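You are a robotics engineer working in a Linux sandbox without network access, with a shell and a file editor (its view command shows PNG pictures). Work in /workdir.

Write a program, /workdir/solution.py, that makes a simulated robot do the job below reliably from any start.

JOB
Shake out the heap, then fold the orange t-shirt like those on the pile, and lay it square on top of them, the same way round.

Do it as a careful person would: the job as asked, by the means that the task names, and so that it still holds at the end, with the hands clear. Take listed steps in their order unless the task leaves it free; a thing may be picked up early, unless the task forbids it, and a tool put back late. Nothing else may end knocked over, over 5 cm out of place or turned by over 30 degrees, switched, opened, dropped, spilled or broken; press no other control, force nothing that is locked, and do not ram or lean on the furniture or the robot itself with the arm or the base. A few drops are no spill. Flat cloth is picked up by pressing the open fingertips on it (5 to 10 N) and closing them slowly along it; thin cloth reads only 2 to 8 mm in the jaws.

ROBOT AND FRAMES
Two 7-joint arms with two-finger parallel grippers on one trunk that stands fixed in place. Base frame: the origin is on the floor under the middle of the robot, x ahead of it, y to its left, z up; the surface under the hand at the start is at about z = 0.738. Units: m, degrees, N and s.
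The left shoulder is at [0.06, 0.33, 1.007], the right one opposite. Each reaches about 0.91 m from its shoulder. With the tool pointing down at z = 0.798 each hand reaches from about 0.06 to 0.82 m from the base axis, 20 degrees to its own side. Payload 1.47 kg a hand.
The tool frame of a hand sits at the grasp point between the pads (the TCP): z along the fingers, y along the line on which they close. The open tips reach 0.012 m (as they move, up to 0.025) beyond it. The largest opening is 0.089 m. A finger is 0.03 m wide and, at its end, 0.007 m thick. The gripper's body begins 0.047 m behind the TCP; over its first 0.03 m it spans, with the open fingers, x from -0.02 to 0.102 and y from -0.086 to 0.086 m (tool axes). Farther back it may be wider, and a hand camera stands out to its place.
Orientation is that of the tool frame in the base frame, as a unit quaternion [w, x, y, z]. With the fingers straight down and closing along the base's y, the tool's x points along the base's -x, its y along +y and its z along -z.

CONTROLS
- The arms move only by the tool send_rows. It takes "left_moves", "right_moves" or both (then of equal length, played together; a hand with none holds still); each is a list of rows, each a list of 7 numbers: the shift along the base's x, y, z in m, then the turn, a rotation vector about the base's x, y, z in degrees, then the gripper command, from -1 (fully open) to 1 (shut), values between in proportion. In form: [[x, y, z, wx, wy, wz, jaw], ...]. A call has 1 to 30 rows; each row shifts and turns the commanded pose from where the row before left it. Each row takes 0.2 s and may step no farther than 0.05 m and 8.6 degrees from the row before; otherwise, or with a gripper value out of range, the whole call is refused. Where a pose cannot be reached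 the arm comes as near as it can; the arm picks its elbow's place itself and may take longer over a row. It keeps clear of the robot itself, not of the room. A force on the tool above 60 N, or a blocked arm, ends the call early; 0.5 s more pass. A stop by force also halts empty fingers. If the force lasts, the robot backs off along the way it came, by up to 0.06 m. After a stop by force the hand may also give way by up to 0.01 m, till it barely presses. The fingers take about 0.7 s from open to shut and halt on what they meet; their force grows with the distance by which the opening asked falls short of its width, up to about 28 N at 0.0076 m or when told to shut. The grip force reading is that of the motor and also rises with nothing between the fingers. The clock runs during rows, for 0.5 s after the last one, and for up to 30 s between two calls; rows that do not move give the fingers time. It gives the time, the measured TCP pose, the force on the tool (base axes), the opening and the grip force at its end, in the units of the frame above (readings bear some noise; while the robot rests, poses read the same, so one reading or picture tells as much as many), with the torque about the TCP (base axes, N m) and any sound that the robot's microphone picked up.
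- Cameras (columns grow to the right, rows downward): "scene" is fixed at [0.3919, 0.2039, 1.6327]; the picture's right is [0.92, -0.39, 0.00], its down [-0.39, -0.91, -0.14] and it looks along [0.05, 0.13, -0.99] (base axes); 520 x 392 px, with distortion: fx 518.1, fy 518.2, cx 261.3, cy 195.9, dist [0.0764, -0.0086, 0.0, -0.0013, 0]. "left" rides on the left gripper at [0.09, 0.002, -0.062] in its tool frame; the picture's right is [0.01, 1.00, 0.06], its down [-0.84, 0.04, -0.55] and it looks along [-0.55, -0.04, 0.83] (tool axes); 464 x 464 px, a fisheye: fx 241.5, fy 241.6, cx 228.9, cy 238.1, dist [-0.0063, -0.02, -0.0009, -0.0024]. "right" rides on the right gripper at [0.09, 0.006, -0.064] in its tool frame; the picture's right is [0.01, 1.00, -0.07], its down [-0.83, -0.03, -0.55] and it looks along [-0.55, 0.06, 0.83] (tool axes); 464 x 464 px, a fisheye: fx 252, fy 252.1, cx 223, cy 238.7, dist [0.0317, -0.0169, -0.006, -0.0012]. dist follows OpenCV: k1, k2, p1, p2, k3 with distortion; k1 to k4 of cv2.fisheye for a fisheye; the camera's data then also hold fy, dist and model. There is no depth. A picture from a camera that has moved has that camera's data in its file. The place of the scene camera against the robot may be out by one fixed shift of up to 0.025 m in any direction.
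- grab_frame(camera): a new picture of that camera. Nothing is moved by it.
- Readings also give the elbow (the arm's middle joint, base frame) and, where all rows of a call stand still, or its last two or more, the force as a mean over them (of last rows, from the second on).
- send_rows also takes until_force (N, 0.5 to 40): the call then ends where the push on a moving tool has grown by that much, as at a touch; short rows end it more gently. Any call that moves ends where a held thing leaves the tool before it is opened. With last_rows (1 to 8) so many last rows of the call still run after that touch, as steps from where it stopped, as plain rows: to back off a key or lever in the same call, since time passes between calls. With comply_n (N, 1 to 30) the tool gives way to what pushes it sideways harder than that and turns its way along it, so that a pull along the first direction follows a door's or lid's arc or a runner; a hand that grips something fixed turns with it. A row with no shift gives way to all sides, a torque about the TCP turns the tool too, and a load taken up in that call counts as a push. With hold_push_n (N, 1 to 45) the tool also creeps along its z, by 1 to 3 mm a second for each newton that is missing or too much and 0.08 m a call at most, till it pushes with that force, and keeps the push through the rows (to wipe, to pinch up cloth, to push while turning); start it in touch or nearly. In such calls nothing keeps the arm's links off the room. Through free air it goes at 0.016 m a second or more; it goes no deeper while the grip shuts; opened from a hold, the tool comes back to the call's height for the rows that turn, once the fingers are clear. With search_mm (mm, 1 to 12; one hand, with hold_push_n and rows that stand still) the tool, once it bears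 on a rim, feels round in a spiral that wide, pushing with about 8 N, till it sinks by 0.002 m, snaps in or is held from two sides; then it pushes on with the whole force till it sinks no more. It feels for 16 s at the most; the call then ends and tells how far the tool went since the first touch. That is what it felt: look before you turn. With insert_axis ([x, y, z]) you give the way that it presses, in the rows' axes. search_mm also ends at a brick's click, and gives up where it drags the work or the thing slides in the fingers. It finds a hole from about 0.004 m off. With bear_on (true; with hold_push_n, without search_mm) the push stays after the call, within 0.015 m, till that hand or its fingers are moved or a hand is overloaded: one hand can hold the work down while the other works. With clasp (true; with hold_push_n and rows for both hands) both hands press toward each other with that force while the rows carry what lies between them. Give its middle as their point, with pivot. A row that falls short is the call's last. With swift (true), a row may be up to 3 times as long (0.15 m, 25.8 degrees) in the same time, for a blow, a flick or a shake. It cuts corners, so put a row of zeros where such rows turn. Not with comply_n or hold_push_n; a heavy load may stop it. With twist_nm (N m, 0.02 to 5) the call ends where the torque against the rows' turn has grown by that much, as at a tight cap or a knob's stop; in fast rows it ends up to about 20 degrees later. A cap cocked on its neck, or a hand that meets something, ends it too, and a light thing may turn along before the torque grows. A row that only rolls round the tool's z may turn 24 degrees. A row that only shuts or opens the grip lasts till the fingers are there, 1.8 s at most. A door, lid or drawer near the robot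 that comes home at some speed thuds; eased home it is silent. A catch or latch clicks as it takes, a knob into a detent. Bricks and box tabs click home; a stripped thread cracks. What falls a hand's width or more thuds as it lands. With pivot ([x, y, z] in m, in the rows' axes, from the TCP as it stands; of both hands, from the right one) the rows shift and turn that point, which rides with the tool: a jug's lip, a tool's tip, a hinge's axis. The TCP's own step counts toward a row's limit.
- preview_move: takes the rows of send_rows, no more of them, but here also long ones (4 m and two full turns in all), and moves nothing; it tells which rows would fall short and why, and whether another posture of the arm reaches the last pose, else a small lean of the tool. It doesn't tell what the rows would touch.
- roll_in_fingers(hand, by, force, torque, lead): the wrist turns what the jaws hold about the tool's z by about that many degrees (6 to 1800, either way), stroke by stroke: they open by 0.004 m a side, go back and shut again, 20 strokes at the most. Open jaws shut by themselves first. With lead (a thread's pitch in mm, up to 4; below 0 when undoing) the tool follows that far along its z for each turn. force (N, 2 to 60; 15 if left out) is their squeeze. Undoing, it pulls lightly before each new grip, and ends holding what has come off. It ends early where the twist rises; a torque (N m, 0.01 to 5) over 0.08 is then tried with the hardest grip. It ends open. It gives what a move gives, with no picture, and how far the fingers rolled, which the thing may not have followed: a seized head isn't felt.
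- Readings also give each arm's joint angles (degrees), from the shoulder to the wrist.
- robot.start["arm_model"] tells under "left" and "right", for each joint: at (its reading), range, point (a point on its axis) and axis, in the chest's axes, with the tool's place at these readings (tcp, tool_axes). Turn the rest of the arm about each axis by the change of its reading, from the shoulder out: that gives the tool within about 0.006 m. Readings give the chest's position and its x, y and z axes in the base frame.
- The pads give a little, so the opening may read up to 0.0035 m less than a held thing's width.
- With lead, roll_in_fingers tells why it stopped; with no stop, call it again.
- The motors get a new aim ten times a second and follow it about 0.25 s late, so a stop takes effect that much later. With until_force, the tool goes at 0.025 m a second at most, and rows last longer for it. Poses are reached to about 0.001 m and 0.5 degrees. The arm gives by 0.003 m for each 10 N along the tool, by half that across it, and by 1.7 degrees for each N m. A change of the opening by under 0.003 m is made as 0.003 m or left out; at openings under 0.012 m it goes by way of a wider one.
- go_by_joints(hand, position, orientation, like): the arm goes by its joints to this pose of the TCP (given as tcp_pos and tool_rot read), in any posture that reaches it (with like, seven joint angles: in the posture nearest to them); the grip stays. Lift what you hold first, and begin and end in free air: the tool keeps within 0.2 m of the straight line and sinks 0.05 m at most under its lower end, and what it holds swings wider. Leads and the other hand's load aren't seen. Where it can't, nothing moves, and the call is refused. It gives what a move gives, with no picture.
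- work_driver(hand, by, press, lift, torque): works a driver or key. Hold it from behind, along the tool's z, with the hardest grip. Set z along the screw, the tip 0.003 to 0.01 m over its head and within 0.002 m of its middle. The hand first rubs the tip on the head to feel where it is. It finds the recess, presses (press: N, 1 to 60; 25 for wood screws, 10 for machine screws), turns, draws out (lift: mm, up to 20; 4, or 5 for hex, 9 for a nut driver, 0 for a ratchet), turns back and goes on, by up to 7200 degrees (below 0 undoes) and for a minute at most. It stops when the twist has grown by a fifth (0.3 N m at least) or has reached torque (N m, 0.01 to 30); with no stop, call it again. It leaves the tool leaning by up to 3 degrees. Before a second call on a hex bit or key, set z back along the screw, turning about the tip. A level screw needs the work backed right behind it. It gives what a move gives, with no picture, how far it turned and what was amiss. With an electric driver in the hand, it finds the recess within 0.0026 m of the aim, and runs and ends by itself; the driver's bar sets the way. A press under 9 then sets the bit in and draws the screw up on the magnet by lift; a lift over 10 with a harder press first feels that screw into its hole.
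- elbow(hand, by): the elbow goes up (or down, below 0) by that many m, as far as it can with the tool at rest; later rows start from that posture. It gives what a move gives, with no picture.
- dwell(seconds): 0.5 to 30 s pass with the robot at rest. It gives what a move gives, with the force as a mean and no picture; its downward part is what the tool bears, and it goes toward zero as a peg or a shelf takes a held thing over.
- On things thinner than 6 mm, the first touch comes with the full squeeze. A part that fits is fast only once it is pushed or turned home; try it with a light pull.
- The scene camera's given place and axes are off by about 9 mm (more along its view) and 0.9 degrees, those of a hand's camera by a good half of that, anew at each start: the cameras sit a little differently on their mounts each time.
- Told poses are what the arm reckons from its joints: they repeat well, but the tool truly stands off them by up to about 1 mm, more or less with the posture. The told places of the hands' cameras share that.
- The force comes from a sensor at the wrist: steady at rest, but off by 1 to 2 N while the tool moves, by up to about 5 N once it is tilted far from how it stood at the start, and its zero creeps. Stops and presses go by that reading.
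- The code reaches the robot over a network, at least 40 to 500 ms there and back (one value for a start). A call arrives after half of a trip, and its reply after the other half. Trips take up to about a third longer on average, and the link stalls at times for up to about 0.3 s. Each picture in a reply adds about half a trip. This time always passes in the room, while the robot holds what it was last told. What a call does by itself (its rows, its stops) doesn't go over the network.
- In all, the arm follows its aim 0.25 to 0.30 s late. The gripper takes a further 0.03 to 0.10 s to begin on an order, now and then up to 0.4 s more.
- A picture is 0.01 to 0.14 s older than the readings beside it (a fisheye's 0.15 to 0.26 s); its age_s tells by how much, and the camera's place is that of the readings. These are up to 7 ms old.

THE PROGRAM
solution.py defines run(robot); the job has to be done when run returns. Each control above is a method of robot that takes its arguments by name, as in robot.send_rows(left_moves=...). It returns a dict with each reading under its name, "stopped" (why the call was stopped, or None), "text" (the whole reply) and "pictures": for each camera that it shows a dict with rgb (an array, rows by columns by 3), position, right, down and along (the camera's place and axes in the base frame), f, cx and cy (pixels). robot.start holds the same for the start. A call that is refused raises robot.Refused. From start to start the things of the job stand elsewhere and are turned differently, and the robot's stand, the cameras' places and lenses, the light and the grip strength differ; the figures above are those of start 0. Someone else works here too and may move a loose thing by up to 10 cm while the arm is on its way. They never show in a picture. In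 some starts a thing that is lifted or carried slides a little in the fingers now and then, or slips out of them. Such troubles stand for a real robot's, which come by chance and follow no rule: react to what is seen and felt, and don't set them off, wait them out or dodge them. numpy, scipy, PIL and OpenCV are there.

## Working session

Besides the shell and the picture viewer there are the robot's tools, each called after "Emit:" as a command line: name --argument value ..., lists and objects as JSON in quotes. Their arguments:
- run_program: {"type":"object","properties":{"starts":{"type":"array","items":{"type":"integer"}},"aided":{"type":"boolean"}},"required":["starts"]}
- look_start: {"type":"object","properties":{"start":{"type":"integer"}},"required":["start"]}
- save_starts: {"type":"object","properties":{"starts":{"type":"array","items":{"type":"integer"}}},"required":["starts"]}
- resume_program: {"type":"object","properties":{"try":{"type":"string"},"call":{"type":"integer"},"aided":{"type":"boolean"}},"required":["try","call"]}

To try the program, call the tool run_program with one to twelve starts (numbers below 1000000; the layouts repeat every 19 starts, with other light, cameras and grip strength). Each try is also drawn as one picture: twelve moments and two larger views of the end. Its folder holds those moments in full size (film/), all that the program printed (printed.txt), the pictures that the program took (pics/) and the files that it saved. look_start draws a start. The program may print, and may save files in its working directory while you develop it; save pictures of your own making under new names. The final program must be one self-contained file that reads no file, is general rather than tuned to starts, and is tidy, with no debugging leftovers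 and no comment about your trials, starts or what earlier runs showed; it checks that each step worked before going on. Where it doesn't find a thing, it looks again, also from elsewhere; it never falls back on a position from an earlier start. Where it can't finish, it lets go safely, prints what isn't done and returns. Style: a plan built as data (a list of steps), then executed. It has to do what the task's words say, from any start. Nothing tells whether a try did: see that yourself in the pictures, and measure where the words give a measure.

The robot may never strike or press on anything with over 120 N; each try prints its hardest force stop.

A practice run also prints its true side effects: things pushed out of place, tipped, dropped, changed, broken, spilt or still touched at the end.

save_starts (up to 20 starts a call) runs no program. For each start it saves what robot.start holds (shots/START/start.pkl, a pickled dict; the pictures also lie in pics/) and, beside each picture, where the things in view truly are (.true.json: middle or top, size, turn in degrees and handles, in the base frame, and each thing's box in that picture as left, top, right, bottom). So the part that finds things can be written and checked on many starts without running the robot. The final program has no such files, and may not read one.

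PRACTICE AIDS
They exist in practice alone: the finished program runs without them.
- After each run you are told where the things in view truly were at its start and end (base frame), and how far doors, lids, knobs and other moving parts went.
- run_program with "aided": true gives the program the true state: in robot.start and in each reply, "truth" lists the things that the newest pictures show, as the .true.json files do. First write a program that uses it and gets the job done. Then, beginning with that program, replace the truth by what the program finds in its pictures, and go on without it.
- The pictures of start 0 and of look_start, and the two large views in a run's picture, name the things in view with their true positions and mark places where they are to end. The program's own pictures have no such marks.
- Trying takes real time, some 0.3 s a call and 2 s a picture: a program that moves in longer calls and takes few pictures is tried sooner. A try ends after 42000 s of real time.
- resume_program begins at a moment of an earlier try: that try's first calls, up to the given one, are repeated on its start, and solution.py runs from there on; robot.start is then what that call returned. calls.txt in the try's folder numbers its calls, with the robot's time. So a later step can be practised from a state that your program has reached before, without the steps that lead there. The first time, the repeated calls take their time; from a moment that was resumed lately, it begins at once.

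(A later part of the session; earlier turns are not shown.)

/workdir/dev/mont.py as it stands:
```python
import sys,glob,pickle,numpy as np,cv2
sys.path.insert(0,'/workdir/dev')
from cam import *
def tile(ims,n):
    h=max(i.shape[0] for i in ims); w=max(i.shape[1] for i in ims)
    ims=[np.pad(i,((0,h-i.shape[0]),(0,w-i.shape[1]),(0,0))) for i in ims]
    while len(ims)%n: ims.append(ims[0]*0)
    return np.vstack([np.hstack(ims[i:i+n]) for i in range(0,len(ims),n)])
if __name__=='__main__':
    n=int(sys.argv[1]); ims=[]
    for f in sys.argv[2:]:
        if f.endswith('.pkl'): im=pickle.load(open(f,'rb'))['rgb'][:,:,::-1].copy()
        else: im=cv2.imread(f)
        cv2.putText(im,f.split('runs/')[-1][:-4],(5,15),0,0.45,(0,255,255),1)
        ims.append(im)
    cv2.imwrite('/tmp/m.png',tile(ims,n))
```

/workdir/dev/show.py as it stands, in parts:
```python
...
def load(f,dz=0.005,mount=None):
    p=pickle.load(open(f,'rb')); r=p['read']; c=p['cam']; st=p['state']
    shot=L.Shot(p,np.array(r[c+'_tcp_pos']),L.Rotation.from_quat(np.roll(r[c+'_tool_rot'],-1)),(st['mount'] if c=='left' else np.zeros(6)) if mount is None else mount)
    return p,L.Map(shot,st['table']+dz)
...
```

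```bash
cd /workdir && cat dev/parts/b_see.py dev/parts/c_survey.py
```

```text
# ---------------------------------------------------------------- pictures as maps of the table

CELL = 0.002
MAP_X, MAP_Y = 1.1, 1.3                 # the map's far left corner
GRID = np.stack(np.meshgrid(MAP_X - CELL * np.arange(520), MAP_Y - CELL * np.arange(820), indexing="ij"), -1)


def cells(points):
    """Column and row in the map of places on the table."""
    points = np.asarray(points, float)
    return np.stack([MAP_Y - points[..., 1], MAP_X - points[..., 0]], -1) / CELL


def places(columns_rows):
    return np.array([MAP_X, MAP_Y]) - CELL * np.asarray(columns_rows, float)[..., ::-1]


def sample(field, points):
    return ndi.map_coordinates(field, np.moveaxis(cells(np.atleast_2d(points))[..., ::-1], -1, 0), order=1, mode="nearest")


def filled(polygon):
    mask = np.zeros(GRID.shape[:2], np.uint8)
    return cv2.fillPoly(mask, [np.round(16 * cells(polygon)).astype(np.int32)], 1, shift=4) > 0


def distance_field(mask):
    """Distance to a mask's edge, below zero inside it."""
    inside, outside = (cv2.distanceTransform(m.astype(np.uint8), cv2.DIST_L2, cv2.DIST_MASK_PRECISE) for m in (mask, ~mask))
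    return np.where(mask, 0.5 - inside, outside - 0.5) * CELL


def outline(mask):
    contours = cv2.findContours(mask.astype(np.uint8), cv2.RETR_EXTERNAL, cv2.CHAIN_APPROX_NONE)[0]
    return places(max(contours, key=len)[:, 0])


def middle(mask):
    return GRID[mask].mean(0)


def area(mask):
    return np.count_nonzero(mask) * CELL ** 2


def patches(mask, least):
    """The connected parts of a mask with at least that area, the largest first."""
    _, labels, stats, _ = cv2.connectedComponentsWithStats(mask.astype(np.uint8), connectivity=4)
    sizes = stats[1:, cv2.CC_STAT_AREA] * CELL ** 2
    return [labels == i + 1 for i in np.argsort(-sizes) if sizes[i] >= least]


def morphed(mask, operation, radius):
    disc = cv2.getStructuringElement(cv2.MORPH_ELLIPSE, (2 * round(radius / CELL) + 1,) * 2)
    return cv2.morphologyEx(mask.astype(np.uint8), operation, disc) > 0


class Shot:
    """A hand camera's picture, with the camera's place corrected for how it sits on its bracket."""

    def __init__(self, picture, tool_place, tool_rotation, mount):
        self.picture = picture
        self.told_axes = np.array([picture["right"], picture["down"], picture["along"]])
        self.remount(mount)
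        fingertips = tool_place + tool_rotation.apply([0.018, 0, TIP])
        self.past_fingers = np.cross(tool_rotation.apply([0, 1, 0]), fingertips - self.place)

    def remount(self, mount):
        self.place = self.picture["position"] + mount[:3] @ self.told_axes
        self.axes = Rotation.from_rotvec(mount[3:]).as_matrix() @ self.told_axes

    def pixels(self, points):
        """Where points show in the fisheye picture, and their angles from its axis."""
        lens, seen = self.picture, (points - self.place) @ self.axes.T
        angle = np.arctan2(norm(seen[..., :2]), seen[..., 2])
        bent = angle * np.polyval([*lens["dist"][::-1], 1], angle ** 2)
        return unit(seen[..., :2]) * bent[..., None] * [lens["f"], lens["fy"]] + [lens["cx"], lens["cy"]], angle


class Map:
    """A shot laid out on the level plane at height z, sorted into table, cloth and print."""

    def __init__(self, shot, z):
        self.shot, self.z = shot, z
        rgb = shot.picture["rgb"]
        points = np.dstack([GRID, np.full(GRID.shape[:2], z)])
        pixels, angle = shot.pixels(points)
        self.seen = (angle < 1.05) & ((points - shot.place) @ shot.past_fingers > 0)
        self.seen &= ((pixels > 1) & (pixels < np.array(rgb.shape[1::-1]) - 2)).all(-1)
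        smooth = cv2.GaussianBlur(rgb.astype(np.float32), (0, 0), 0.6)
        self.colour = cv2.remap(smooth, pixels.astype(np.float32), None, cv2.INTER_LINEAR) + 4
        red, green, blue = np.moveaxis(self.colour, -1, 0)
        redness = np.log(red / green)
        central = self.seen & (np.abs(GRID - [0.6, 0.45]) < [0.26, 0.5]).all(-1) & (redness < 0.15) & (green > 25)
        if area(central) < 0.003:
            raise Trouble("the table does not show in the picture")
        ground = np.median(self.colour[central], 0)
        redness -= np.log(ground[0] / ground[1])
        self.bare = morphed(self.seen & (redness < 0.18) & (green < 1.6 * ground[1]), cv2.MORPH_OPEN, 0.006)
        self.orange = morphed(self.seen & (redness > 0.6), cv2.MORPH_OPEN, 0.002)
        dye = np.median(self.colour[self.orange], 0) if self.orange.any() else ground
        white = self.seen & (redness > 0.12) & (red > 0.8 * dye[0]) & (green > 0.5 * (dye[0] + dye[1]))
        self.cloth = ndi.binary_fill_holes(self.orange | white & morphed(self.orange, cv2.MORPH_CLOSE, 0.03))
        self.white = white & self.cloth & (blue > 1.6 * dye[2])


def corner_grip(mask, tip, inset):
    """A place just inside a corner of the cloth, and the heading from there into the cloth."""
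    inward = unit(middle(mask & (norm(GRID - tip) < 0.04)) - tip)
    return tip + inset * inward, float(heading(inward))


def nearest(points, point):
    return points[np.argmin(norm(points - point))]


def farthest(points, point):
    return points[np.argmax(norm(points - point))]


def tips(edge, centre):
    """The points of an edge that stand out from the centre farther than their neighbours do, the farthest first."""
    reach = norm(edge - centre)
    highest = reach >= np.where(norm(edge[:, None] - edge) < 0.04, reach, 0).max(1)
    return edge[highest][np.argsort(-reach[highest])]


def resampled(polygon, step):
    ring = np.vstack([polygon, polygon[:1]])
    run_length = np.r_[0, np.cumsum(norm(np.diff(ring, axis=0)))]
    marks = np.arange(0, run_length[-1], step)
    return np.stack([np.interp(marks, run_length, ring[:, k]) for k in (0, 1)], -1)


def whole(half):
    """A symmetric outline from its right half."""
    half = np.array(half, float)
    return np.vstack([half, half[-2:0:-1] * [-1, 1]])


class Frame:
    """A place on the table and a heading; its own coordinates run to the right and ahead."""

    def __init__(self, origin, ahead):
        self.origin, self.ahead = np.asarray(origin, float), float(ahead)

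    def on_table(self, points):
        return self.origin + turned(points, self.ahead - 90)

    def own(self, points):
        return turned(points - self.origin, 90 - self.ahead)


class Box(Frame):
    """The rectangle that folded cloth fills, heading roughly the given way."""

    def __init__(self, mask, roughly, within=40):
        points = GRID[mask]

        def extent(ahead):
            return np.percentile(turned(points, 90 - ahead), [1.5, 98.5], axis=0)

        ahead = min(roughly + np.arange(-within - 0.1, within + 1), key=lambda a: np.prod(np.diff(extent(a), axis=0)))
        low, high = extent(ahead)
        super().__init__(turned((low + high) / 2, ahead - 90), ahead)
        self.size = (high - low) / 0.97

    def zone(self, margin):
        return (np.abs(self.own(GRID)) < self.size / 2 + margin).all(-1)


def folded_shirt(view):
    """The squarest thick patch of cloth that shows a print; the print lies toward the end without the collar."""
    best, best_score = None, 0.001
    for core in patches(distance_field(view.cloth) < -0.06, 0.001):
        around = view.cloth & (distance_field(core) < 0.09)
        mark = view.white & (distance_field(core) < 0.055)
        if mark.any():
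            box = Box(around, heading(middle(around) - middle(mark)))
            score = area(mark) * (area(around & box.zone(0)) / area(around | box.zone(0))) ** 4
            if score > best_score:
                best, best_score = box, score
    return best


def match(view, pattern, near):
    """Where in a map a square piece of another map shows again, or None."""
    reach, size = 20, len(pattern)
    window = cv2.getRectSubPix(view.colour[..., 2].copy(), (size + 2 * reach,) * 2, tuple(cells(near)))
    likeness = cv2.resize(cv2.matchTemplate(window, pattern, cv2.TM_CCOEFF_NORMED), None, fx=9, fy=9,
                          interpolation=cv2.INTER_CUBIC)
    _, best, _, spot = cv2.minMaxLoc(likeness)
    return places(cells(near) + (np.array(spot) - 4) / 9 - reach) if best > 0.8 else None


def camera_mount(sightings, guess):
    """How the camera sits on its bracket, and where a point is, from its pixels in several shots."""
    def misses(values):
        for shot, _ in sightings:
            shot.remount(values[:6])
        return np.concatenate([(shot.pixels(values[6:])[0] - pixel) / 0.4 for shot, pixel in sightings]
                              + [values[:3] / 0.004, values[3:6] / 0.008])

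    found = least_squares(misses, np.r_[np.zeros(6), guess], x_scale=0.01, loss="soft_l1")
    note('mount', found.x, 'misses', found.fun)  #DEV
    return found.x[:6], found.x[6:], np.abs(found.fun).max() < 5


# ---------------------------------------------------------------- the shirt's cut
# Shirt coordinates: across the shirt to the right, and along it toward the collar, from the back of the neck.

CUT = whole([(0, 0), (0.03, 0.001), (0.056, 0.012), (0.068, 0), (0.138, -0.036), (0.245, -0.102),
             (0.196, -0.176), (0.152, -0.163), (0.152, -0.402), (0, -0.402)])
CUT_EDGE = resampled(CUT, 0.012)
CUT_ORIGIN = np.array([0.55, 0.7])      # where the cut is drawn in the map
CUT_FIELD = distance_field(filled(CUT + CUT_ORIGIN))
CUT_MIDDLE = middle(CUT_FIELD < 0) - CUT_ORIGIN
CUT_AREA = area(CUT_FIELD < 0)
PRINT = np.array([0, -0.165])
NO_CREASE = 0.4


def cut_distance(points):
    return sample(CUT_FIELD, points + CUT_ORIGIN)


def rings(mask):
    """A mask sampled on rings about its middle."""
    radii = np.arange(0.005, 0.33, 0.01)[:, None, None]
    return sample(mask.astype(np.float32), middle(mask) + radii * toward(np.arange(0, 360, 4))), radii[..., 0]


class Lie:
    """How the shirt lies: its cut, doubled over along one crease, a little stretched, turned and shifted."""

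    shapes = []

    def __init__(self, values):
        self.shift, self.angle = values[:2], np.degrees(values[2])
        self.error = self.face = None
        self.normal, self.offset = toward(np.degrees(values[3])), values[4]
        self.matrix = turned(np.eye(2) + [[values[5], values[7]], [values[7], values[6]]], self.angle)
        self.values = values  #DEV

    def beyond(self, points):
        return (points - CUT_MIDDLE) @ self.normal - self.offset

    def mirrored(self, points):
        return points - 2 * self.beyond(points)[..., None] * self.normal

    def distance(self, points):
        """Distance to the doubled cut's edge, below zero inside it."""
        return np.maximum(np.minimum(cut_distance(points), cut_distance(self.mirrored(points))), self.beyond(points))

    def on_table(self, points):
        points = np.where(self.beyond(points)[..., None] > 0, self.mirrored(points), points)
        return (points - CUT_MIDDLE) @ self.matrix + self.shift

    def in_shirt(self, points):
        return (points - self.shift) @ np.linalg.inv(self.matrix) + CUT_MIDDLE

    def frame(self):
        """At the back of the neck, heading from the hem to the collar."""
        return Frame(self.shift - CUT_MIDDLE @ self.matrix, heading(self.matrix[1]))

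    @classmethod
    def misfit(cls, values, edge, field):
        lie = cls(values)
        uncovered = np.maximum(sample(field, lie.on_table(CUT_EDGE)), 0)
        return np.r_[lie.distance(lie.in_shirt(edge)), uncovered, 0.5 * values[5:]]

    @classmethod
    def catalogue(cls):
        if not cls.shapes:
            creases = [(a, d) for a in np.radians(np.arange(0, 360, 15)) for d in (0.01, 0.03, 0.05, 0.08, 0.11, 0.14, 0.17)]
            for crease in creases + [(0, NO_CREASE)]:
                mask = cls(np.r_[0, 0, 0, crease, 0, 0, 0]).distance(GRID - CUT_ORIGIN) < 0
                shape, radii = rings(mask)
                off_centre = middle(mask) - CUT_ORIGIN - CUT_MIDDLE
                cls.shapes.append((crease, off_centre, np.fft.rfft(shape * radii).conj(), (shape * radii).sum()))
        return cls.shapes

    @classmethod
    def seen(cls, view, mask):
        """The lie that explains a mask, or None. Its error is the misfit of the edge; its face is 1 with the print up."""
        if area(mask) < 0.52 * CUT_AREA:
            return None
        shape, radii = rings(mask)
        spectrum, centre, guesses = np.fft.rfft(shape), middle(mask), []
        for crease, off_centre, known, size in cls.catalogue():
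            overlap = np.fft.irfft((spectrum * known).sum(0))
            angle = 4 * np.argmax(overlap)
            score = overlap.max() / (size + (shape * radii).sum() - overlap.max())
            guesses.append((score, np.r_[centre - turned(off_centre, angle), np.radians(angle), crease, 0, 0, 0]))
        edge, field = resampled(outline(mask), 0.008), distance_field(mask)
        best = min((least_squares(cls.misfit, guess, args=(edge, field), loss="soft_l1", f_scale=0.004,
                                  x_scale=[1, 1, 5, 5, 1, 5, 5, 5], max_nfev=30)
                    for _, guess in sorted(guesses, key=lambda g: -g[0])[:12]), key=lambda found: found.cost)
        lie = cls(best.x)
        lie.error = np.sqrt(np.sum(best.fun ** 2) / len(edge))
        print_shows = area(view.white & mask & (lie.beyond(lie.in_shirt(GRID)) < -0.035)) > 2e-5
        lie.face = 1 if print_shows == (lie.beyond(PRINT) < 0) else -1
        return lie if lie.error < 0.018 * area(mask) / CUT_AREA else None


# ---------------------------------------------------------------- looking round

OVERVIEW = np.array([0.42, 0.55, 1.28])
PARK = {"right": way((0.36, -0.4, 1.05), yaw=0, tilt=(0, 0)), "left": way(OVERVIEW, yaw=0, tilt=(10, 0))}
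TABLE_GUESS, PILE_GUESS = 0.738, 0.04
# Looks at the pile: the hand's turn from the arm's heading, its offset to the right and ahead, and its height.
PILE_LOOKS = [(0, 0, -0.06, 0.24), (0, 0.15, 0, 0.2), (0, -0.15, -0.12, 0.4), (125, 0, -0.02, 0.2),
              (125, -0.14, 0.12, 0.42), (-125, 0, -0.02, 0.2), (-125, 0.14, 0.08, 0.42)]


class Bench:
    """The robot at its table: what it has found out about both, and its ways of looking."""

    def __init__(self, robot):
        self.robot, self.arms = robot, Arms(robot)
        self.mount, self.table = np.zeros(6), TABLE_GUESS
        self.room = self.pile = self.pile_top = None

    def shoot(self, point, yaw=0.0, tilt=(10, 0)):
        self.arms.go({"left": [way(point, yaw=yaw, tilt=tilt), way(rows=2)]}, swift=True)
        picture = self.robot.grab_frame(camera="left")["pictures"]["left"]
        return Shot(picture, self.arms.place("left"), self.arms.turn("left"), self.mount)

    def find_table(self):
        """See how far the table reaches and feel how high it is."""
        for hand, point in PARK.items():
            self.arms.straighten(hand, point)
        bare = Map(self.shoot(OVERVIEW), self.table).bare
        bare = patches(bare, 0)[0]
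        self.room = -distance_field(filled(cv2.convexHull(outline(bare).astype(np.float32))[:, 0]))
        spot = nearest(GRID[distance_field(bare) < -0.12], OVERVIEW[:2])
        self.arms.go({"left": [way(at(spot, self.table + 0.2), tilt=(0, 0), gap=0.03), way(at(spot, self.table + 0.06))]})
        if not self.arms.go({"left": [way(by=(0, 0, -0.07), rows=12)]}, until_force=4):
            raise Trouble("the table was not felt")
        self.table = self.arms.place("left")[2] - TIP
        self.arms.go({"left": [way(by=(0, 0, 0.2))]})

    def spot_pile(self):
        for shift in ((0, -0.35, 0), (0, 0, 0), (-0.05, -0.5, -0.03), (0, 0.2, 0)):
            box = folded_shirt(Map(self.shoot(OVERVIEW + shift), self.table + PILE_GUESS))
            if box:
                return box
        raise Trouble("the pile was not found")

    def shoot_pile(self, turn, right, ahead, height):
        yaw = azimuth("left", self.pile.origin) + turn
        return self.shoot(at(Frame(self.pile.origin, yaw).on_table((right, ahead)), self.pile_top + height), yaw, (0, 0))

    def find_pile(self):
        """Find the pile; its print, seen from several sides, tells its height and how the camera sits."""
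        self.pile, self.pile_top = self.spot_pile(), self.table + PILE_GUESS
        shots = [self.shoot_pile(*look) for look in PILE_LOOKS]
        for _ in range(2):
            views = [Map(shot, self.pile_top) for shot in shots]
            mark = self.pile.on_table((0, -0.03))
            pattern = cv2.getRectSubPix(views[0].colour[..., 2].copy(), (55, 55), tuple(cells(mark)))
            found = [(view.shot, match(view, pattern, mark)) for view in views]
            sightings = [(shot, shot.pixels(at(spot, self.pile_top))[0]) for shot, spot in found if spot is not None]
            mount, point, agreed = camera_mount(sightings, at(mark, self.pile_top))
            self.pile_top = point[2]
        if len(sightings) < 4 or not agreed:
            raise Trouble("the looks at the pile do not agree")
        self.mount = mount
        self.measure_pile()

    def measure_pile(self):
        """See from right above it how the pile stands now."""
        box = folded_shirt(Map(self.shoot_pile(*PILE_LOOKS[0]), self.pile_top - 0.008))
        if not box:
            self.pile = self.spot_pile()
            raise Trouble("the pile is not where it was")
        self.pile = box
        note('pile', self.pile.origin, self.pile.ahead, self.pile.size, self.pile_top, 'table', self.table)  #DEV

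    def look(self):
        """The table from above, and where on it the loose shirt lies."""
        best = None
        for shift in ((0, 0, 0), (-0.1, 0.05, 0), (0.1, 0.1, -0.02), (0, -0.25, 0)):
            view = Map(self.shoot(OVERVIEW + shift), self.table + 0.005)
            if area(view.bare & self.pile.zone(-0.015)) > 0.003:
                note('PILE MOVED')  #DEV
                self.pile = self.spot_pile()
                self.measure_pile()
            found = patches(view.cloth & ~self.pile.zone(0.012), 0.012)
            if found:
                best = view, found[0]
                if view.seen[morphed(found[0], cv2.MORPH_DILATE, 0.006)].all():
                    break
        if best is None:
            raise Trouble("the shirt was not found")
        return best
```

```bash
cd /workdir && cat dev/wrap.py dev/acts.sh dev/ends.py dev/seq.py; cat dev/mock2.py dev/m_mock.py; ls dev
```

```text
"""practice only: logs every call and keeps the pictures"""
import os,time,pickle,traceback,numpy as np
np.set_printoptions(precision=4,suppress=True,linewidth=250,legacy='1.25')
def note(*a):
    with open('log.txt','a') as f: print(*[round(x,4) if isinstance(x,float) else x for x in a],file=f)
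def number():
    try: return int(os.getcwd().split('start')[-1].split('_')[0])
    except Exception: return 0
class TimeUp(BaseException): pass
class Logged:
    def __init__(s,robot,limit=1e9):
        s.r=robot; s.start=robot.start; s.Refused=robot.Refused; s.n=0; s.last=robot.start; s.tag=''; s.t0=time.time(); s.limit=limit; s.truth=robot.start.get('truth'); s.job=None
    def shirt(s):
        for t in s.truth or []:
            if t['name']=='orange t-shirt': return t
    def show(s,tag=''):
        t=s.shirt()
        if t: note('   TRUTH',tag,'open',t.get('lies_open'),'own',t.get('own_corners'),'neck',t.get('neck'),'top',t['top_z'],'size',t.get('size'))
    def __getattr__(s,name):
        def call(**kw):
            if time.time()-s.t0>s.limit: raise TimeUp()
            t=time.time(); s.n+=1
            who='/'.join(f.name for f in traceback.extract_stack()[:-1] if 'solution' in f.filename and f.name not in('go','run','carry_out','<module>'))
            try: r=getattr(s.r,name)(**kw)
            except s.Refused as e: note(s.n,name,who,'REFUSED',e); raise
            if r.get('truth'): s.truth=r['truth']
            msg=f"[{s.n}] {who} real {time.time()-t:.0f}"
            if 'left_tcp_pos' in r:
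                s.last=r; msg+=f" t={r['time_s']} {(r['stopped'] or '')[:90]}"
                for h in('left','right'):
                    if h+'_moves' in kw or kw.get('hand')==h:
                        msg+=f" {h[0]}:{r[h+'_tcp_pos']} F{r[h+'_ft_force']} w{r[h+'_grip_width']} q{[round(a) for a in r[h+'_joint angles']]}"
                ex=[l for l in r['text'].split('\n') if l and not l.startswith(('left_','right_','time_s','chest','left joints','right joints','stopped in'))]
                if ex: msg+=' EXTRA'+str(ex)
            else:
                cam=kw['camera']; j=s.job
                state=dict(mount=j.mount,table=j.table,pile=j.pile and (j.pile.origin,j.pile.ahead,j.pile.size),pile_top=j.pile_top) if j else {}
                pickle.dump(dict(r['pictures'][cam],truth=r.get('truth'),cam=cam,state=state,read={k:v for k,v in s.last.items() if k not in('pictures','text','truth')}),open(f"p{s.n:03d}_{who.split('/')[0]}_{cam[0]}.pkl",'wb'))
            note(msg)
            return r
        return call
for d in $(ls -d /workdir/runs/$1_start* | sort -V); do echo ${d##*start} $(grep -E '^(ACT|TROUBLE)' $d/log.txt | sed 's/ACT //; s/TROUBLE \(.*\) : \(.*\)/[\1: \2]/; s/TROUBLE the fingers closed on nothing/miss/; s/TROUBLE the cloth slipped from the fingers/slip/' | tr '\n' ' '); done
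"""ends.py RUN k starts: flat, strip, packet and the end, one row a start"""
import sys,glob,re,numpy as np,cv2
sys.path.insert(0,'/workdir/dev')
from show import *
k=float(sys.argv[2]); rows=[]; S=int(250*k)
for n in sys.argv[3:]:
    d=f'runs/{sys.argv[1]}_start{n}' if '_' not in n else 'runs/'+n; g=lambda pat: sorted(glob.glob(f'{d}/p*_{pat}.pkl')); ims=[]
    def top(f,r):
        c=np.array(shirt(pickle.load(open(f,'rb')))['centre']); return draw(f,'t',(c[0]+r,c[0]-r,c[1]+r,c[1]-r),S*0.001/r)
    def raw(f,c=(232,170),r=130): return pickle.load(open(f,'rb'))['rgb'][c[1]-r:c[1]+r,c[0]-r:c[0]+r,::-1]
    def pile(f):
        o=pickle.load(open(f,'rb'))['state']['pile'][0]; return draw(f,'tp',(o[0]+0.17,o[0]-0.17,o[1]+0.17,o[1]-0.17),S*0.001/0.17,0.05)
    for fn in (lambda:top(g('smooth_sleeve_l')[-1],0.27),lambda:top(g('fold_sleeve_l')[-1],0.24),lambda:raw(g('fold_hem_r')[-1],r=160),lambda:top(g('fold_hem_l')[-1],0.16),lambda:raw(g('lay_on_pile_r')[-3],r=160),lambda:pile(g('check_pile_l')[-2]),lambda:raw(g('check_pile_l')[-1])):
        try: ims.append(cv2.resize(fn(),(S,S),interpolation=cv2.INTER_CUBIC))
        except Exception as e: ims.append(np.zeros((S,S,3),np.uint8))
    rows+=ims
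cv2.imwrite('/tmp/m.png',tile(rows,7))
"""seq.py RUN starts: the looks of the spreading, one row a start"""
import sys,glob,re,numpy as np,cv2
sys.path.insert(0,'/workdir/dev')
from show import *
rows=[]; k=float(sys.argv[2]); W=int(1900/(k*400))
for n in sys.argv[3:]:
    d=f'runs/{sys.argv[1]}_start{n}'; log=open(d+'/log.txt').read(); ims=[]
    parts=re.split(r'\[(\d+)\] spread/look/shoot real \d+\n(?!\[\d+\] spread/look)',log)
    for c,txt in zip(parts[1::2],parts[2::2]):
        im=draw(f'{d}/p{int(c):03d}_spread_l.pkl','t',(0.8,0.17,0.96,0.16),k); im[:16]=0
        m=re.search(r'STATE area (\S+) fit (None|\((\S+),.*, (-?1)\)) (\w+)',txt); act=re.search(r'ACT (.*)',txt)
        act=act[1] if act else 'A' if 'draw_out' in txt else 'B' if 'length' in txt else 'C' if 'shake_open' in txt else 'F'
        cv2.putText(im,f"{n}/{c} a{float(m[1]):.2f}"+(f" e{float(m[3])*1e3:.1f} {m[4]}" if m[3] else '')+(' K ' if m[5]=='True' else ' ')+act+('!' if 'TROUBLE' in txt else ''),(2,11),0,0.4,(0,255,255),1); ims.append(im)
    rows+=ims+[ims[0]*0]*(-len(ims)%W)
cv2.imwrite('/tmp/m.png',tile(rows,W))
"""mock with a toy cloth and drawn pictures: mock2.py starts..."""
import sys,os,shutil,numpy as np,cv2,importlib.util
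sys.path.insert(0,'/workdir/dev')
from mock import *
import cam, lib as L
class Cloth:
    def __init__(s,c,z0,rng):
        h=0.019; I,J=np.meshgrid(np.arange(-13,14),np.arange(0,23),indexing='ij'); uv=np.stack([I*h,-0.402+J*h],-1)
        ok=L.cut_distance(uv)<0.005; idx=-np.ones(ok.shape,int); idx[ok]=np.arange(ok.sum()); s.uv=uv[ok]; s.groups=[]; s.z0=z0
        pad=np.pad(idx,3,constant_values=-1); sh=lambda a,b: pad[3+a:3+a+27,3+b:3+b+23]
        for a,b,k in((1,0,1),(0,1,1),(1,1,1),(1,-1,1),(2,0,.3),(0,2,.3)):
            for par in(0,1):
                m=ok&(sh(a,b)>=0)&(((I//a) if a else (J//b))%2==par); i,j=idx[m],sh(a,b)[m]; s.groups.append((i,j,h*np.hypot(a,b),k))
        t=np.concatenate([np.stack([idx,sh(1,0),sh(1,1)],-1).reshape(-1,3),np.stack([idx,sh(1,1),sh(0,1)],-1).reshape(-1,3)]); s.tri=t[(t>=0).all(1)]
        m=s.uv[s.tri].mean(1); s.white=isprint(m)
        q=s.uv-L.CUT_MIDDLE
        for k in range(7):
            n=L.toward(k*130+rng.uniform(0,50)); d=np.maximum(q@n-0.075,0); q=q-2*d[:,None]*n
        s.p=np.c_[L.turned(q,rng.uniform(0,360))+c,z0+rng.uniform(0,0.002,len(q))]; s.v=s.p*0; s.held={}; s.order=np.zeros(len(q)); s.t=0
    def step(s,a,b,T=0.2):
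        if not s.held and np.abs(s.v).max()<0.01 and s.p[:,2].max()<s.z0+0.03: return
        n=int(T/0.002)
        for k in range(n):
            s.v[:,2]-=9.81*0.002; s.v*=0.994; q=s.p+0.002*s.v
            for i,j,l,st in s.groups:
                d=q[j]-q[i]; c=d*(0.5*st*(1-l/(np.sqrt((d*d).sum(1))+1e-9)))[:,None]; q[i]+=c; q[j]-=c
            for h,(i,off) in s.held.items(): q[i]=a[h]+(b[h]-a[h])*(k+1)/n+off
            pen=np.maximum(s.z0-q[:,2],0); q[:,2]+=pen; dx=q[:,:2]-s.p[:,:2]; q[:,:2]-=dx*np.minimum(1,0.9*pen/(np.sqrt((dx*dx).sum(1))+1e-12))[:,None]
            s.v=(q-s.p)/0.002; s.p=q
        s.t+=T; s.order[s.p[:,2]>s.z0+0.01]=s.t
def isprint(m): return (np.hypot(m[...,0]/0.06,(m[...,1]+0.118)/0.03)<1)|((abs(m[...,0])<0.065)&(abs(m[...,1]+0.172)<0.011))
class Mock2(Mock):
    def __init__(s,n):
        super().__init__(n%19); s.rng=np.random.default_rng(n); s.cloth=Cloth(np.array(s.truth[0]['centre'][:2]),s.z0,s.rng)
        T=[t for f in glob.glob(f'/workdir/shots/{n%19}/pics/*.true.json') for t in json.load(open(f))['things'] if t['name'].startswith('folded')]
        t=max(T,key=lambda t:t['top_z']); c=np.array(t['corners'])[:,:2]; o=np.argsort(c@L.toward(12))
        s.pile=L.Frame(t['centre'][:2],L.heading(c[o[2:]].mean(0)-c[o[:2]].mean(0))); s.edge=s.rng.uniform(0.18,0.3); s.mount=s.rng.normal(0,1,6)*([0.003]*3+[0.005]*3)
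        s.tip={h:s.tipof(h) for h in s.arm}; s.film=[]
    def tipof(s,h):
        p,R=s.arm[h].fk(s.arm[h].q)[:2]; return p+R[:,2]*0.02
    def line(s,h):
        p,R,pts,_=s.arm[h].fk(s.arm[h].q); P=np.array([[*L.SHOULDER[h][:2],0.74],L.SHOULDER[h],pts[3],pts[4],pts[5],p-R[:,2]*0.247,p-R[:,2]*0.09]); return np.concatenate([np.linspace(a,b,8) for a,b in zip(P,P[1:])])
    def send_rows(s,left_moves=None,right_moves=None,until_force=None,**kw):
        mv={h:m for h,m in(('left',left_moves),('right',right_moves)) if m is not None}; n={len(m) for m in mv.values()}; assert len(n)==1; n=n.pop(); assert 1<=n<=30; near=9; stop=None; k=s.n
        for i in range(n):
            r=super().send_rows(**{h+'_moves':[m[i]] for h,m in mv.items()},until_force=until_force or kw.get('hold_push_n'),**kw); s.t-=0.8; s.n=k
            new={h:s.tipof(h) for h in s.arm}; C=s.cloth
            for h in mv:
                if s.w[h]>0.01: C.held.pop(h,None)
                elif h not in C.held and s.w[h]<0.002 and 'hold_push_n' in kw:
                    j=np.where(L.norm(C.p[:,:2]-new[h][:2])<0.018)[0]
                    if len(j): C.held[h]=(j[[np.argmin(L.norm(C.p[j]-new[h]))]] if len(j)<5 else j,0)
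            C.step(s.tip,new); s.tip=new
            near=min(near,L.norm(s.line('left')[:,None]-s.line('right')).min())
            if until_force:
                stop=r['stopped']
                if len(C.held)==2 and L.norm(new['left']-new['right'])>0.04+L.norm(C.uv[C.held['left'][0]][:,None]-C.uv[C.held['right'][0]]).min(): stop='force'
                if stop: break
        C.step(new,new,0.5); s.t+=0.8
        if near<0.115: print('MOCK: arms near',s.n+1,round(near,3))
        return s.reply(stop)
    def reply(s,stopped=None):
        r=super().reply(stopped)
        for h in s.arm:
            if s.w[h]<0.002 and h not in s.cloth.held: r[h+'_grip_width']=0.0
        return r
    def grab_frame(s,camera):
        s.n+=1; p0=s.start['pictures'][camera]; pic=dict(p0)
        if camera!='scene':
            R0=Rot.from_quat(np.roll(s.start[camera+'_tool_rot'],-1)).as_matrix(); p,R=s.arm[camera].fk(s.arm[camera].q)[:2]; M=R@R0.T
            pic.update(position=p+M@(p0['position']-s.start[camera+'_tcp_pos']),**{k:M@p0[k] for k in('right','down','along')})
        A=np.array([pic[k] for k in('right','down','along')]); B=Rot.from_rotvec(s.mount[3:]).as_matrix()@A
        true=dict(pic,position=pic['position']+s.mount[:3]@A,right=B[0],down=B[1],along=B[2]); H,W=p0['rgb'].shape[:2]
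        d=cam.rays(true,np.stack(np.meshgrid(np.arange(W),np.arange(H)),-1)).reshape(H,W,3)
        hit=lambda z: true['position'][:2]+d[...,:2]*((z-true['position'][2])/np.minimum(d[...,2:],-1e-3))
        im=np.zeros((H,W,3),np.uint8)+np.uint8([150,140,115]); q=hit(s.z0); im[(q[...,0]>s.edge)&(q[...,0]<1.02)&(abs(q[...,1]-0.5)<0.72)]=(95,130,90)
        q=s.pile.own(hit(s.z0+0.038)); m=(abs(q)<[0.087,0.1]).all(-1); im[m]=(215,105,50); im[m&isprint(q-[0,0.097])]=(235,225,200)
        C=s.cloth; u,v,ok=cam.project(true,C.p); px=np.round(np.c_[u,v]*16).astype(np.int32); T=C.p[C.tri]; up=np.cross(T[:,1]-T[:,0],T[:,2]-T[:,0])[:,2]>0
        for k in np.argsort(C.order[C.tri].mean(1)):
            if ok[C.tri[k]].all(): cv2.fillConvexPoly(im,px[C.tri[k]],(235,225,200) if up[k] and C.white[k] else (215,105,50) if up[k] else (195,92,45),shift=4)
        pic['rgb']=cv2.GaussianBlur(im,(0,0),0.7); s.film.append(cv2.resize(im[:320,:,::-1],None,fx=0.5,fy=0.5))
        return dict(stopped=None,text='taken',pictures={camera:pic})
if __name__=='__main__':
    from mont import tile
    for n in sys.argv[1:]:
        d=f'/tmp/runs/x_start{n}'; os.chdir('/tmp'); shutil.rmtree(d,ignore_errors=True); os.makedirs(d); os.chdir(d)
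        spec=importlib.util.spec_from_file_location('sol','/workdir/solution.py'); m=importlib.util.module_from_spec(spec); spec.loader.exec_module(m)
        r=Mock2(int(n)); m.run(r); print(n,'ok',round(r.t),'mount',r.mount.round(4),'pile',r.pile.origin,round(r.pile.ahead,1),r.z0)
        cv2.imwrite('/tmp/m.png',tile(r.film[9:] or r.film,8))
whole_job=run
def run(robot):
    C=robot.cloth; z0=robot.z0
    robot=Logged(robot); robot.limits=(1e9,1e9); N=number()
    if N>=100: return whole_job(robot)
    j=robot.job=Job(robot)
    j.find_table(); j.find_pile(); b=j.berth(SPREAD); j.shirt=F=Frame(b.on_table((-SEAM[0],SEAM[1])),b.ahead+180)
    def put(stage):
        q=C.uv.copy()
        if stage>0: q[:,0]=np.where(abs(q[:,0])>0.088,np.sign(q[:,0])*0.176-q[:,0],q[:,0])
        if stage>1: q[:,1]=np.where(q[:,1]<-0.205,-0.41-q[:,1],q[:,1])
        C.p=np.c_[F.on_table(q),np.full(len(q),z0)]; C.v*=0
    for step in PLAN[3:]:
        if step.action!=Job.check_pile: put({Job.fold_hem:1,Job.lay_on_pile:2}.get(step.action,0))
        print(step.name,carry_out(j,step._replace(tries=1)))
__pycache__
acts.sh
b_see_010.py
base.py
build.py
cam.py
chain.py
d_job_006.py
d_job_009.py
d_job_010.py
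ends.py
folds.py
lib.py
m_full.py
m_mock.py
m_survey.py
mock.py
mock2.py
mont.py
parts
raw.py
seq.py
show.py
sol_006.py
t_fit.py
t_fit2.py
t_fit3.py
t_frame.py
t_frame2.py
t_len.py
t_near.py
t_policy.py
t_slip.py
t_strip.py
tops.py
vis.py
wrap.py
```

```bash
cd /workdir && python dev/ends.py 011 1.05 36 37 38 40 && cat dev/show.py dev/raw.py && grep -h "CHECK final\|TRUTH final" runs/011_start*/log.txt | cut -c1-420
```

```text
"""show.py N [-m] [-f] files: top views"""
import sys,pickle,numpy as np,cv2
sys.path.insert(0,'/workdir/dev')
import lib as L
from mont import tile
def load(f,dz=0.005,mount=None):
    p=pickle.load(open(f,'rb')); r=p['read']; c=p['cam']; st=p['state']
    shot=L.Shot(p,np.array(r[c+'_tcp_pos']),L.Rotation.from_quat(np.roll(r[c+'_tool_rot'],-1)),(st['mount'] if c=='left' else np.zeros(6)) if mount is None else mount)
    return p,L.Map(shot,st['table']+dz)
def shirt(p):
    for t in p.get('truth') or []:
        if t['name']=='orange t-shirt': return t
def draw(f,opts='',box=(0.85,0.15,1.0,0.1),k=1,dz=0.005):
    p,v=load(f,dz); t=shirt(p); im=cv2.resize(np.clip(v.colour[...,::-1],0,255).astype(np.uint8),None,fx=k,fy=k,interpolation=cv2.INTER_CUBIC)
    px=lambda q: np.round((L.cells(q)+0.5)*k-0.5).astype(np.int32)
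    line=lambda q,c: cv2.polylines(im,[px(q)],True,c,1)
    txt=f.split('runs/')[-1][4:-6].replace('start','')+(' %.2f'%t['lies_open'] if t and 'lies_open' in t else '')
    if 'm' in opts:
        for m,c in((v.cloth,(255,0,0)),(v.white,(255,0,255)),(v.bare,(0,255,0)),(v.seen,(0,0,0))):
            for q in L.patches(m,0.0001): line(L.outline(q),c)
    if 'p' in opts and p['state']['pile']:
        o,a,s=p['state']['pile']; line(L.Frame(o,a).on_table(np.array([(-1,-1),(1,-1),(1,1),(0,0.9),(-1,1)])*s/2),(255,255,255))
    if 't' in opts and t:
        for c in t['own_corners']+[t['neck']]: cv2.circle(im,tuple(px(c[:2]).tolist()),2,(0,255,255),-1)
    a=px([box[0],box[2]]); b=px([box[1],box[3]]); im=im[max(a[1],0):b[1],max(a[0],0):b[0]].copy()
    cv2.putText(im,txt,(3,12),0,0.4,(0,255,255),1); return im
if __name__=='__main__':
    kw=eval('dict(%s)'%sys.argv[2]); cv2.imwrite('/tmp/m.png',tile([draw(f,**kw) for f in sys.argv[3:]],int(sys.argv[1])))
"""raw.py N k files"""
import sys,pickle,cv2
sys.path.insert(0,'/workdir/dev')
from mont import tile
ims=[]; k=float(sys.argv[2])
for f in sys.argv[3:]:
    p=pickle.load(open(f,'rb')); im=p['rgb'][...,::-1]
    im=cv2.resize(im,(400,300)) if p['cam']=='scene' else im[:300,32:432]
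    im=cv2.resize(im,None,fx=k,fy=k,interpolation=cv2.INTER_CUBIC); cv2.putText(im,f.split('start')[-1][:-4],(3,12),0,0.45,(0,255,255),1); ims.append(im)
cv2.imwrite('/tmp/m.png',tile(ims,int(sys.argv[1])))
   TRUTH final open 0.24 own [[0.567, 0.128, 0.779], [0.568, 0.106, 0.785], [0.51, 0.185, 0.784], [0.488, 0.091, 0.798]] neck [0.578, 0.126, 0.777] top 0.822 size None
CHECK final [-0.0028  0.0029] [0.0154 0.015 ] 73.48 [-0.0167 -0.0472]
   TRUTH final open 0.24 own [[0.507, -0.036, 0.795], [0.549, -0.043, 0.791], [0.485, -0.023, 0.812], [0.423, -0.034, 0.817]] neck [0.563, -0.045, 0.787] top 0.836 size None
CHECK final [0.0181 0.0033] [-0.0004 -0.0018] 72.8 [ 0.0013 -0.0395]
   TRUTH final open 0.24 own [[0.556, 0.088, 0.78], [0.472, 0.049, 0.812], [0.474, 0.12, 0.801], [0.51, 0.03, 0.79]] neck [0.585, 0.095, 0.78] top 0.833 size None
CHECK final [0.    0.014] [ 0.0193 -0.0042] 88.04 [-0.0127 -0.0236]
   TRUTH final open 0.24 own [[0.53, 0.119, 0.805], [0.512, 0.101, 0.808], [0.423, 0.116, 0.8], [0.459, 0.022, 0.811]] neck [0.531, 0.121, 0.809] top 0.831 size None
CHECK final [0.0156 0.0119] [-0.0035 -0.0041] 77.12 [ 0.0045 -0.0331]
   TRUTH final open 0.25 own [[0.465, 0.085, 0.829], [0.441, -0.038, 0.784], [0.384, 0.096, 0.787], [0.346, 0.053, 0.828]] neck [0.451, 0.096, 0.809] top 0.853 size None
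CHECK final [0.0256 0.0014] [0.0471 0.0423] 10.88 [-0.0398 -0.0913]
   TRUTH final open 0.21 own [[0.557, -0.029, 0.802], [0.554, -0.005, 0.81], [0.464, 0.032, 0.81], [0.459, -0.035, 0.823]] neck [0.556, -0.009, 0.814] top 0.834 size None
CHECK final [-0.0033  0.0165] [ 0.0178 -0.0112] 71.24 [-0.017  -0.0257]
   TRUTH final open 0.25 own [[0.578, 0.018, 0.803], [0.561, 0.002, 0.805], [0.498, 0.077, 0.792], [0.485, 0.004, 0.809]] neck [0.584, 0.047, 0.806] top 0.823 size None
CHECK final [0.01   0.0066] [0.0126 0.0087] 81.56 [-0.0011 -0.0534]
   TRUTH final open 0.22 own [[0.524, -0.019, 0.796], [0.513, 0.029, 0.798], [0.431, 0.06, 0.801], [0.455, -0.023, 0.796]] neck [0.534, -0.002, 0.798] top 0.827 size None
CHECK final [0.0127 0.0104] [-0.0028  0.0024] 78.84 [ 0.0128 -0.0476]
```

View /tmp/m.png

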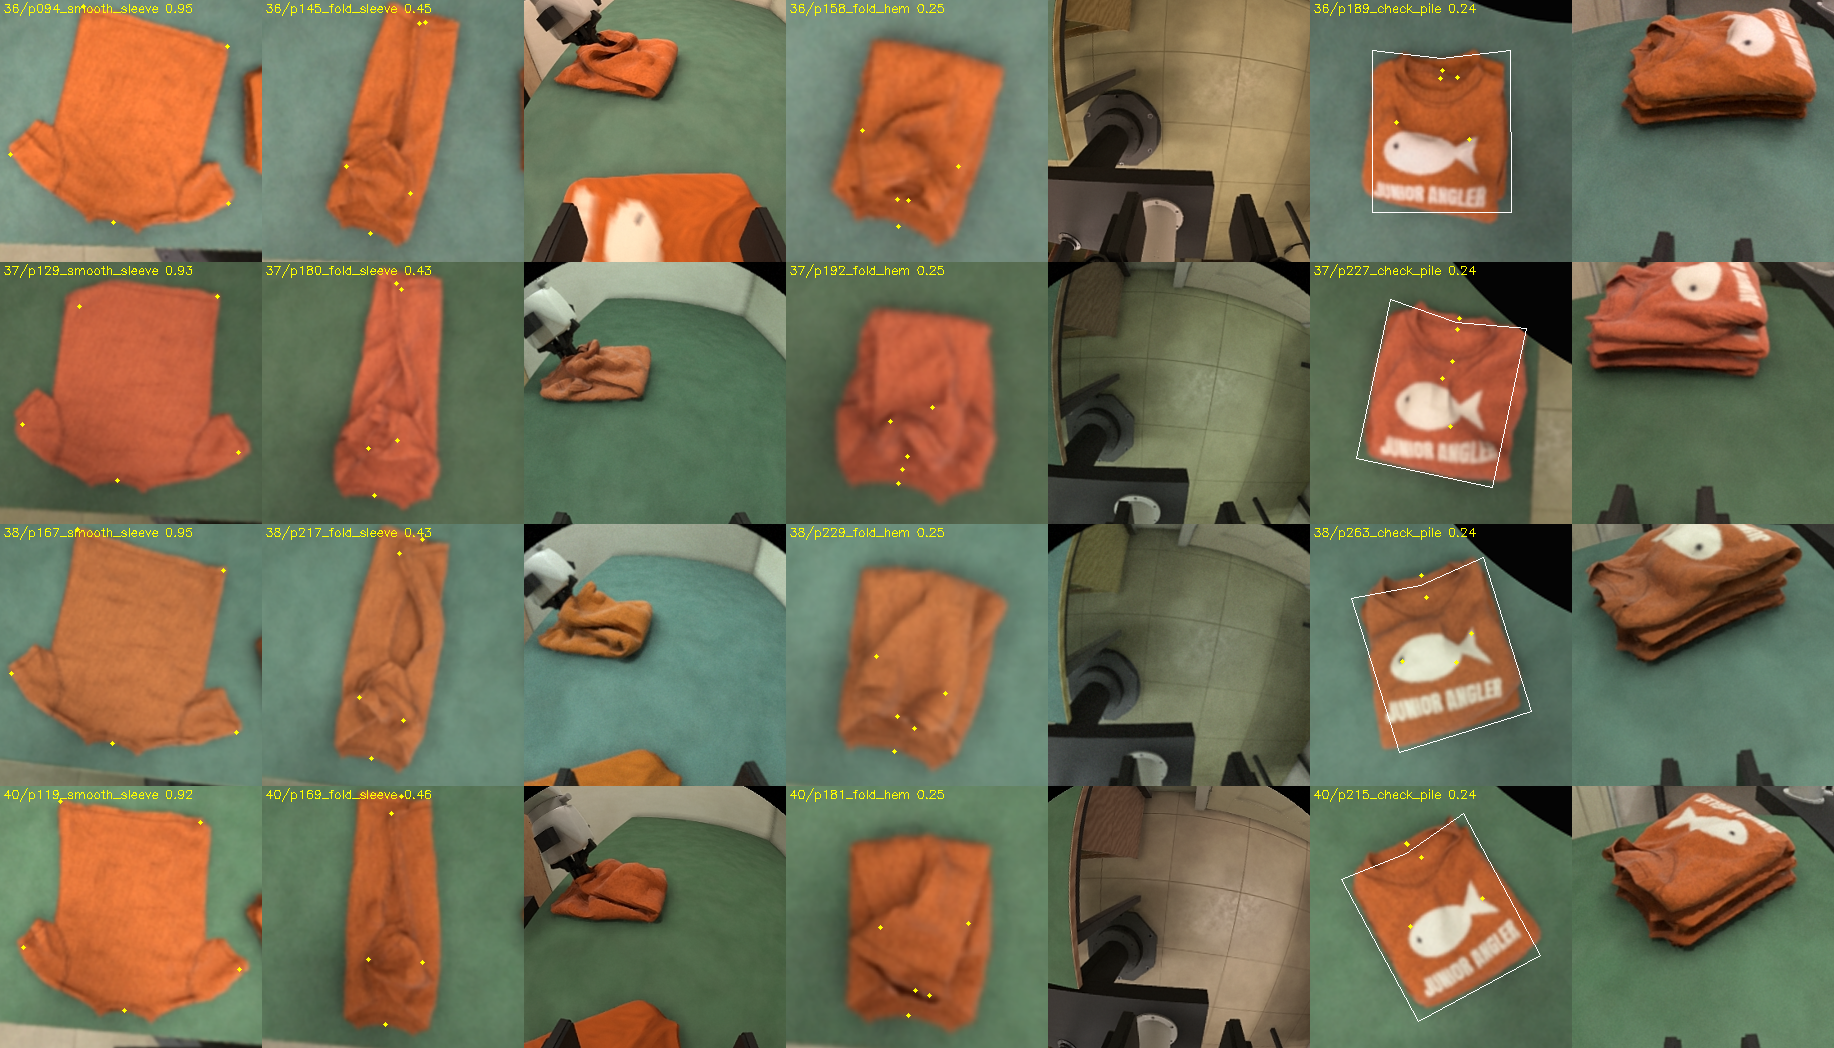

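```bash
cd /workdir && python - <<'E'
import pickle,glob
p=pickle.load(open(sorted(glob.glob('runs/011_start40/p*check_pile_l.pkl'))[0],'rb'))
for t in p['truth']: print(t)
E
ls runs/011_start40 | head -80 | tr '\n' ' '; grep -n "blocked" runs/011_start*/log.txt | cut -c1-700 | head -4
```

```text
{'name': 'orange t-shirt', 'centre': [0.439, 0.07, 0.802], 'corners': [[0.325, 0.106, 0.795], [0.411, -0.047, 0.798], [0.565, 0.067, 0.804], [0.49, 0.186, 0.794]], 'top_z': 0.831, 'own_corners': [[0.53, 0.119, 0.805], [0.512, 0.101, 0.808], [0.423, 0.116, 0.8], [0.459, 0.022, 0.811]], 'lies_open': 0.24, 'neck': [0.531, 0.121, 0.809]}
{'name': 'folded orange t-shirt', 'centre': [0.442, 0.077, 0.777], 'corners': [[0.308, 0.081, 0.78], [0.376, -0.041, 0.78], [0.563, 0.036, 0.77], [0.475, 0.199, 0.769]], 'top_z': 0.79}
{'name': 'folded orange t-shirt', 'centre': [0.443, 0.084, 0.759], 'corners': [[0.311, 0.095, 0.763], [0.371, -0.03, 0.762], [0.562, 0.038, 0.766], [0.483, 0.205, 0.767]], 'top_z': 0.77}
calls.txt film film.png log.txt p004_find_table_l.pkl p009_find_pile_l.pkl p011_find_pile_l.pkl p013_find_pile_l.pkl p015_find_pile_l.pkl p017_find_pile_l.pkl p019_find_pile_l.pkl p021_find_pile_l.pkl p023_find_pile_l.pkl p025_find_pile_l.pkl p027_spread_l.pkl p035_spread_l.pkl p043_spread_l.pkl p057_spread_l.pkl p071_spread_l.pkl p080_spread_l.pkl p096_spread_l.pkl p111_spread_l.pkl p113_smooth_sleeve_l.pkl p115_smooth_sleeve_l.pkl p117_smooth_sleeve_l.pkl p119_smooth_sleeve_l.pkl p122_fold_corner_l.pkl p128_fold_corner_r.pkl p131_fold_corner_l.pkl p133_fold_sleeve_l.pkl p139_fold_sleeve_r.pkl p142_fold_sleeve_l.pkl p144_fold_sleeve_l.pkl p147_fold_corner_l.pkl p153_fold_corner_r.pkl p156_fold_corner_l.pkl p158_fold_sleeve_l.pkl p164_fold_sleeve_r.pkl p167_fold_sleeve_l.pkl p169_fold_sleeve_l.pkl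 p171_fold_hem_l.pkl p172_fold_hem_r.pkl p178_fold_hem_r.pkl p181_fold_hem_l.pkl p183_measure_pile_l.pkl p185_measure_pile_l.pkl p187_measure_pile_l.pkl p189_measure_pile_l.pkl p191_measure_pile_l.pkl p196_measure_pile_l.pkl p198_lay_on_pile_l.pkl p199_lay_on_pile_r.pkl p207_lay_on_pile_l.pkl p209_lay_on_pile_r.pkl p211_lay_on_pile_r.pkl p215_check_pile_l.pkl p217_check_pile_l.pkl pics printed.txt solution.py runs/011_start37/log.txt:76:[58] spread/shake_open/carry real 106 t=114.5 stopped in row 30 (left hand): the arm was blocked (arm near the other arm); the commanded l:[0.342, 0.5722, 0.7863] F[0.6, 0.2, -0.3] w0.0281 q[-45, 0, 3, 155, 68, 19, -22] r:[0.3156, 0.2592, 0.7861] F[-0.1, 0.6, 0.0] w0.0284 q[78, 37, -9, 103, -37, 25, 18] EXTRA['stops so far: 1']
runs/011_start38/log.txt:207:[150] spread/shake_open/carry real 76 t=319.3 stopped in row 28 (left hand): the arm was blocked (arm near the other arm); the commanded l:[0.3996, 0.61, 0.7847] F[-0.1, 0.3, 0.7] w0.0276 q[-27, 11, -17, 141, 62, 28, -23] r:[0.3161, 0.31, 0.7848] F[-2.8, 1.1, 1.3] w0.0281 q[80, 52, -8, 75, -25, 49, 16] EXTRA['stops so far: 1']
runs/011_start39/log.txt:153:[113] spread/shake_open/carry real 53 t=242.9 stopped in row 4 (right hand): the arm was blocked; the commanded pose is now the measured l:[0.3771, 0.788, 1.1184] F[-0.3, -1.2, 0.1] w0.004 q[-31, 20, -33, 70, 11, 93, 24] r:[0.3781, 0.2703, 1.147] F[-0.9, 1.7, -2.5] w0.0051 q[56, 28, 10, 57, -5, 73, -2] EXTRA['stops so far: 1']
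runs/011_start42/log.txt:78:[60] spread/shake_open/carry real 5 t=120.1 stopped in row 1 (left hand): the arm was blocked (arm near the other arm); the commanded  l:[0.256, 0.5862, 0.7811] F[-0.8, -0.1, -0.5] w0.0279 q[7, -19, -70, 168, 29, 9, 0] r:[0.2568, 0.2687, 0.7811] F[-0.6, -0.7, -0.1] w0.0276 q[85, 39, -9, 99, -31, 36, 10] EXTRA['left hand out of reach, approached as far as the arm can: row 1 (row 1: the arm would meet the other arm; short by 0.01 m and 0.0 degrees)', 'right hand out of reach, approached as far as the arm can: row 1 (row 1: the arm would meet the other arm; short by 0.01 m and 0.0 degrees)', 'stops so far: 1']
```

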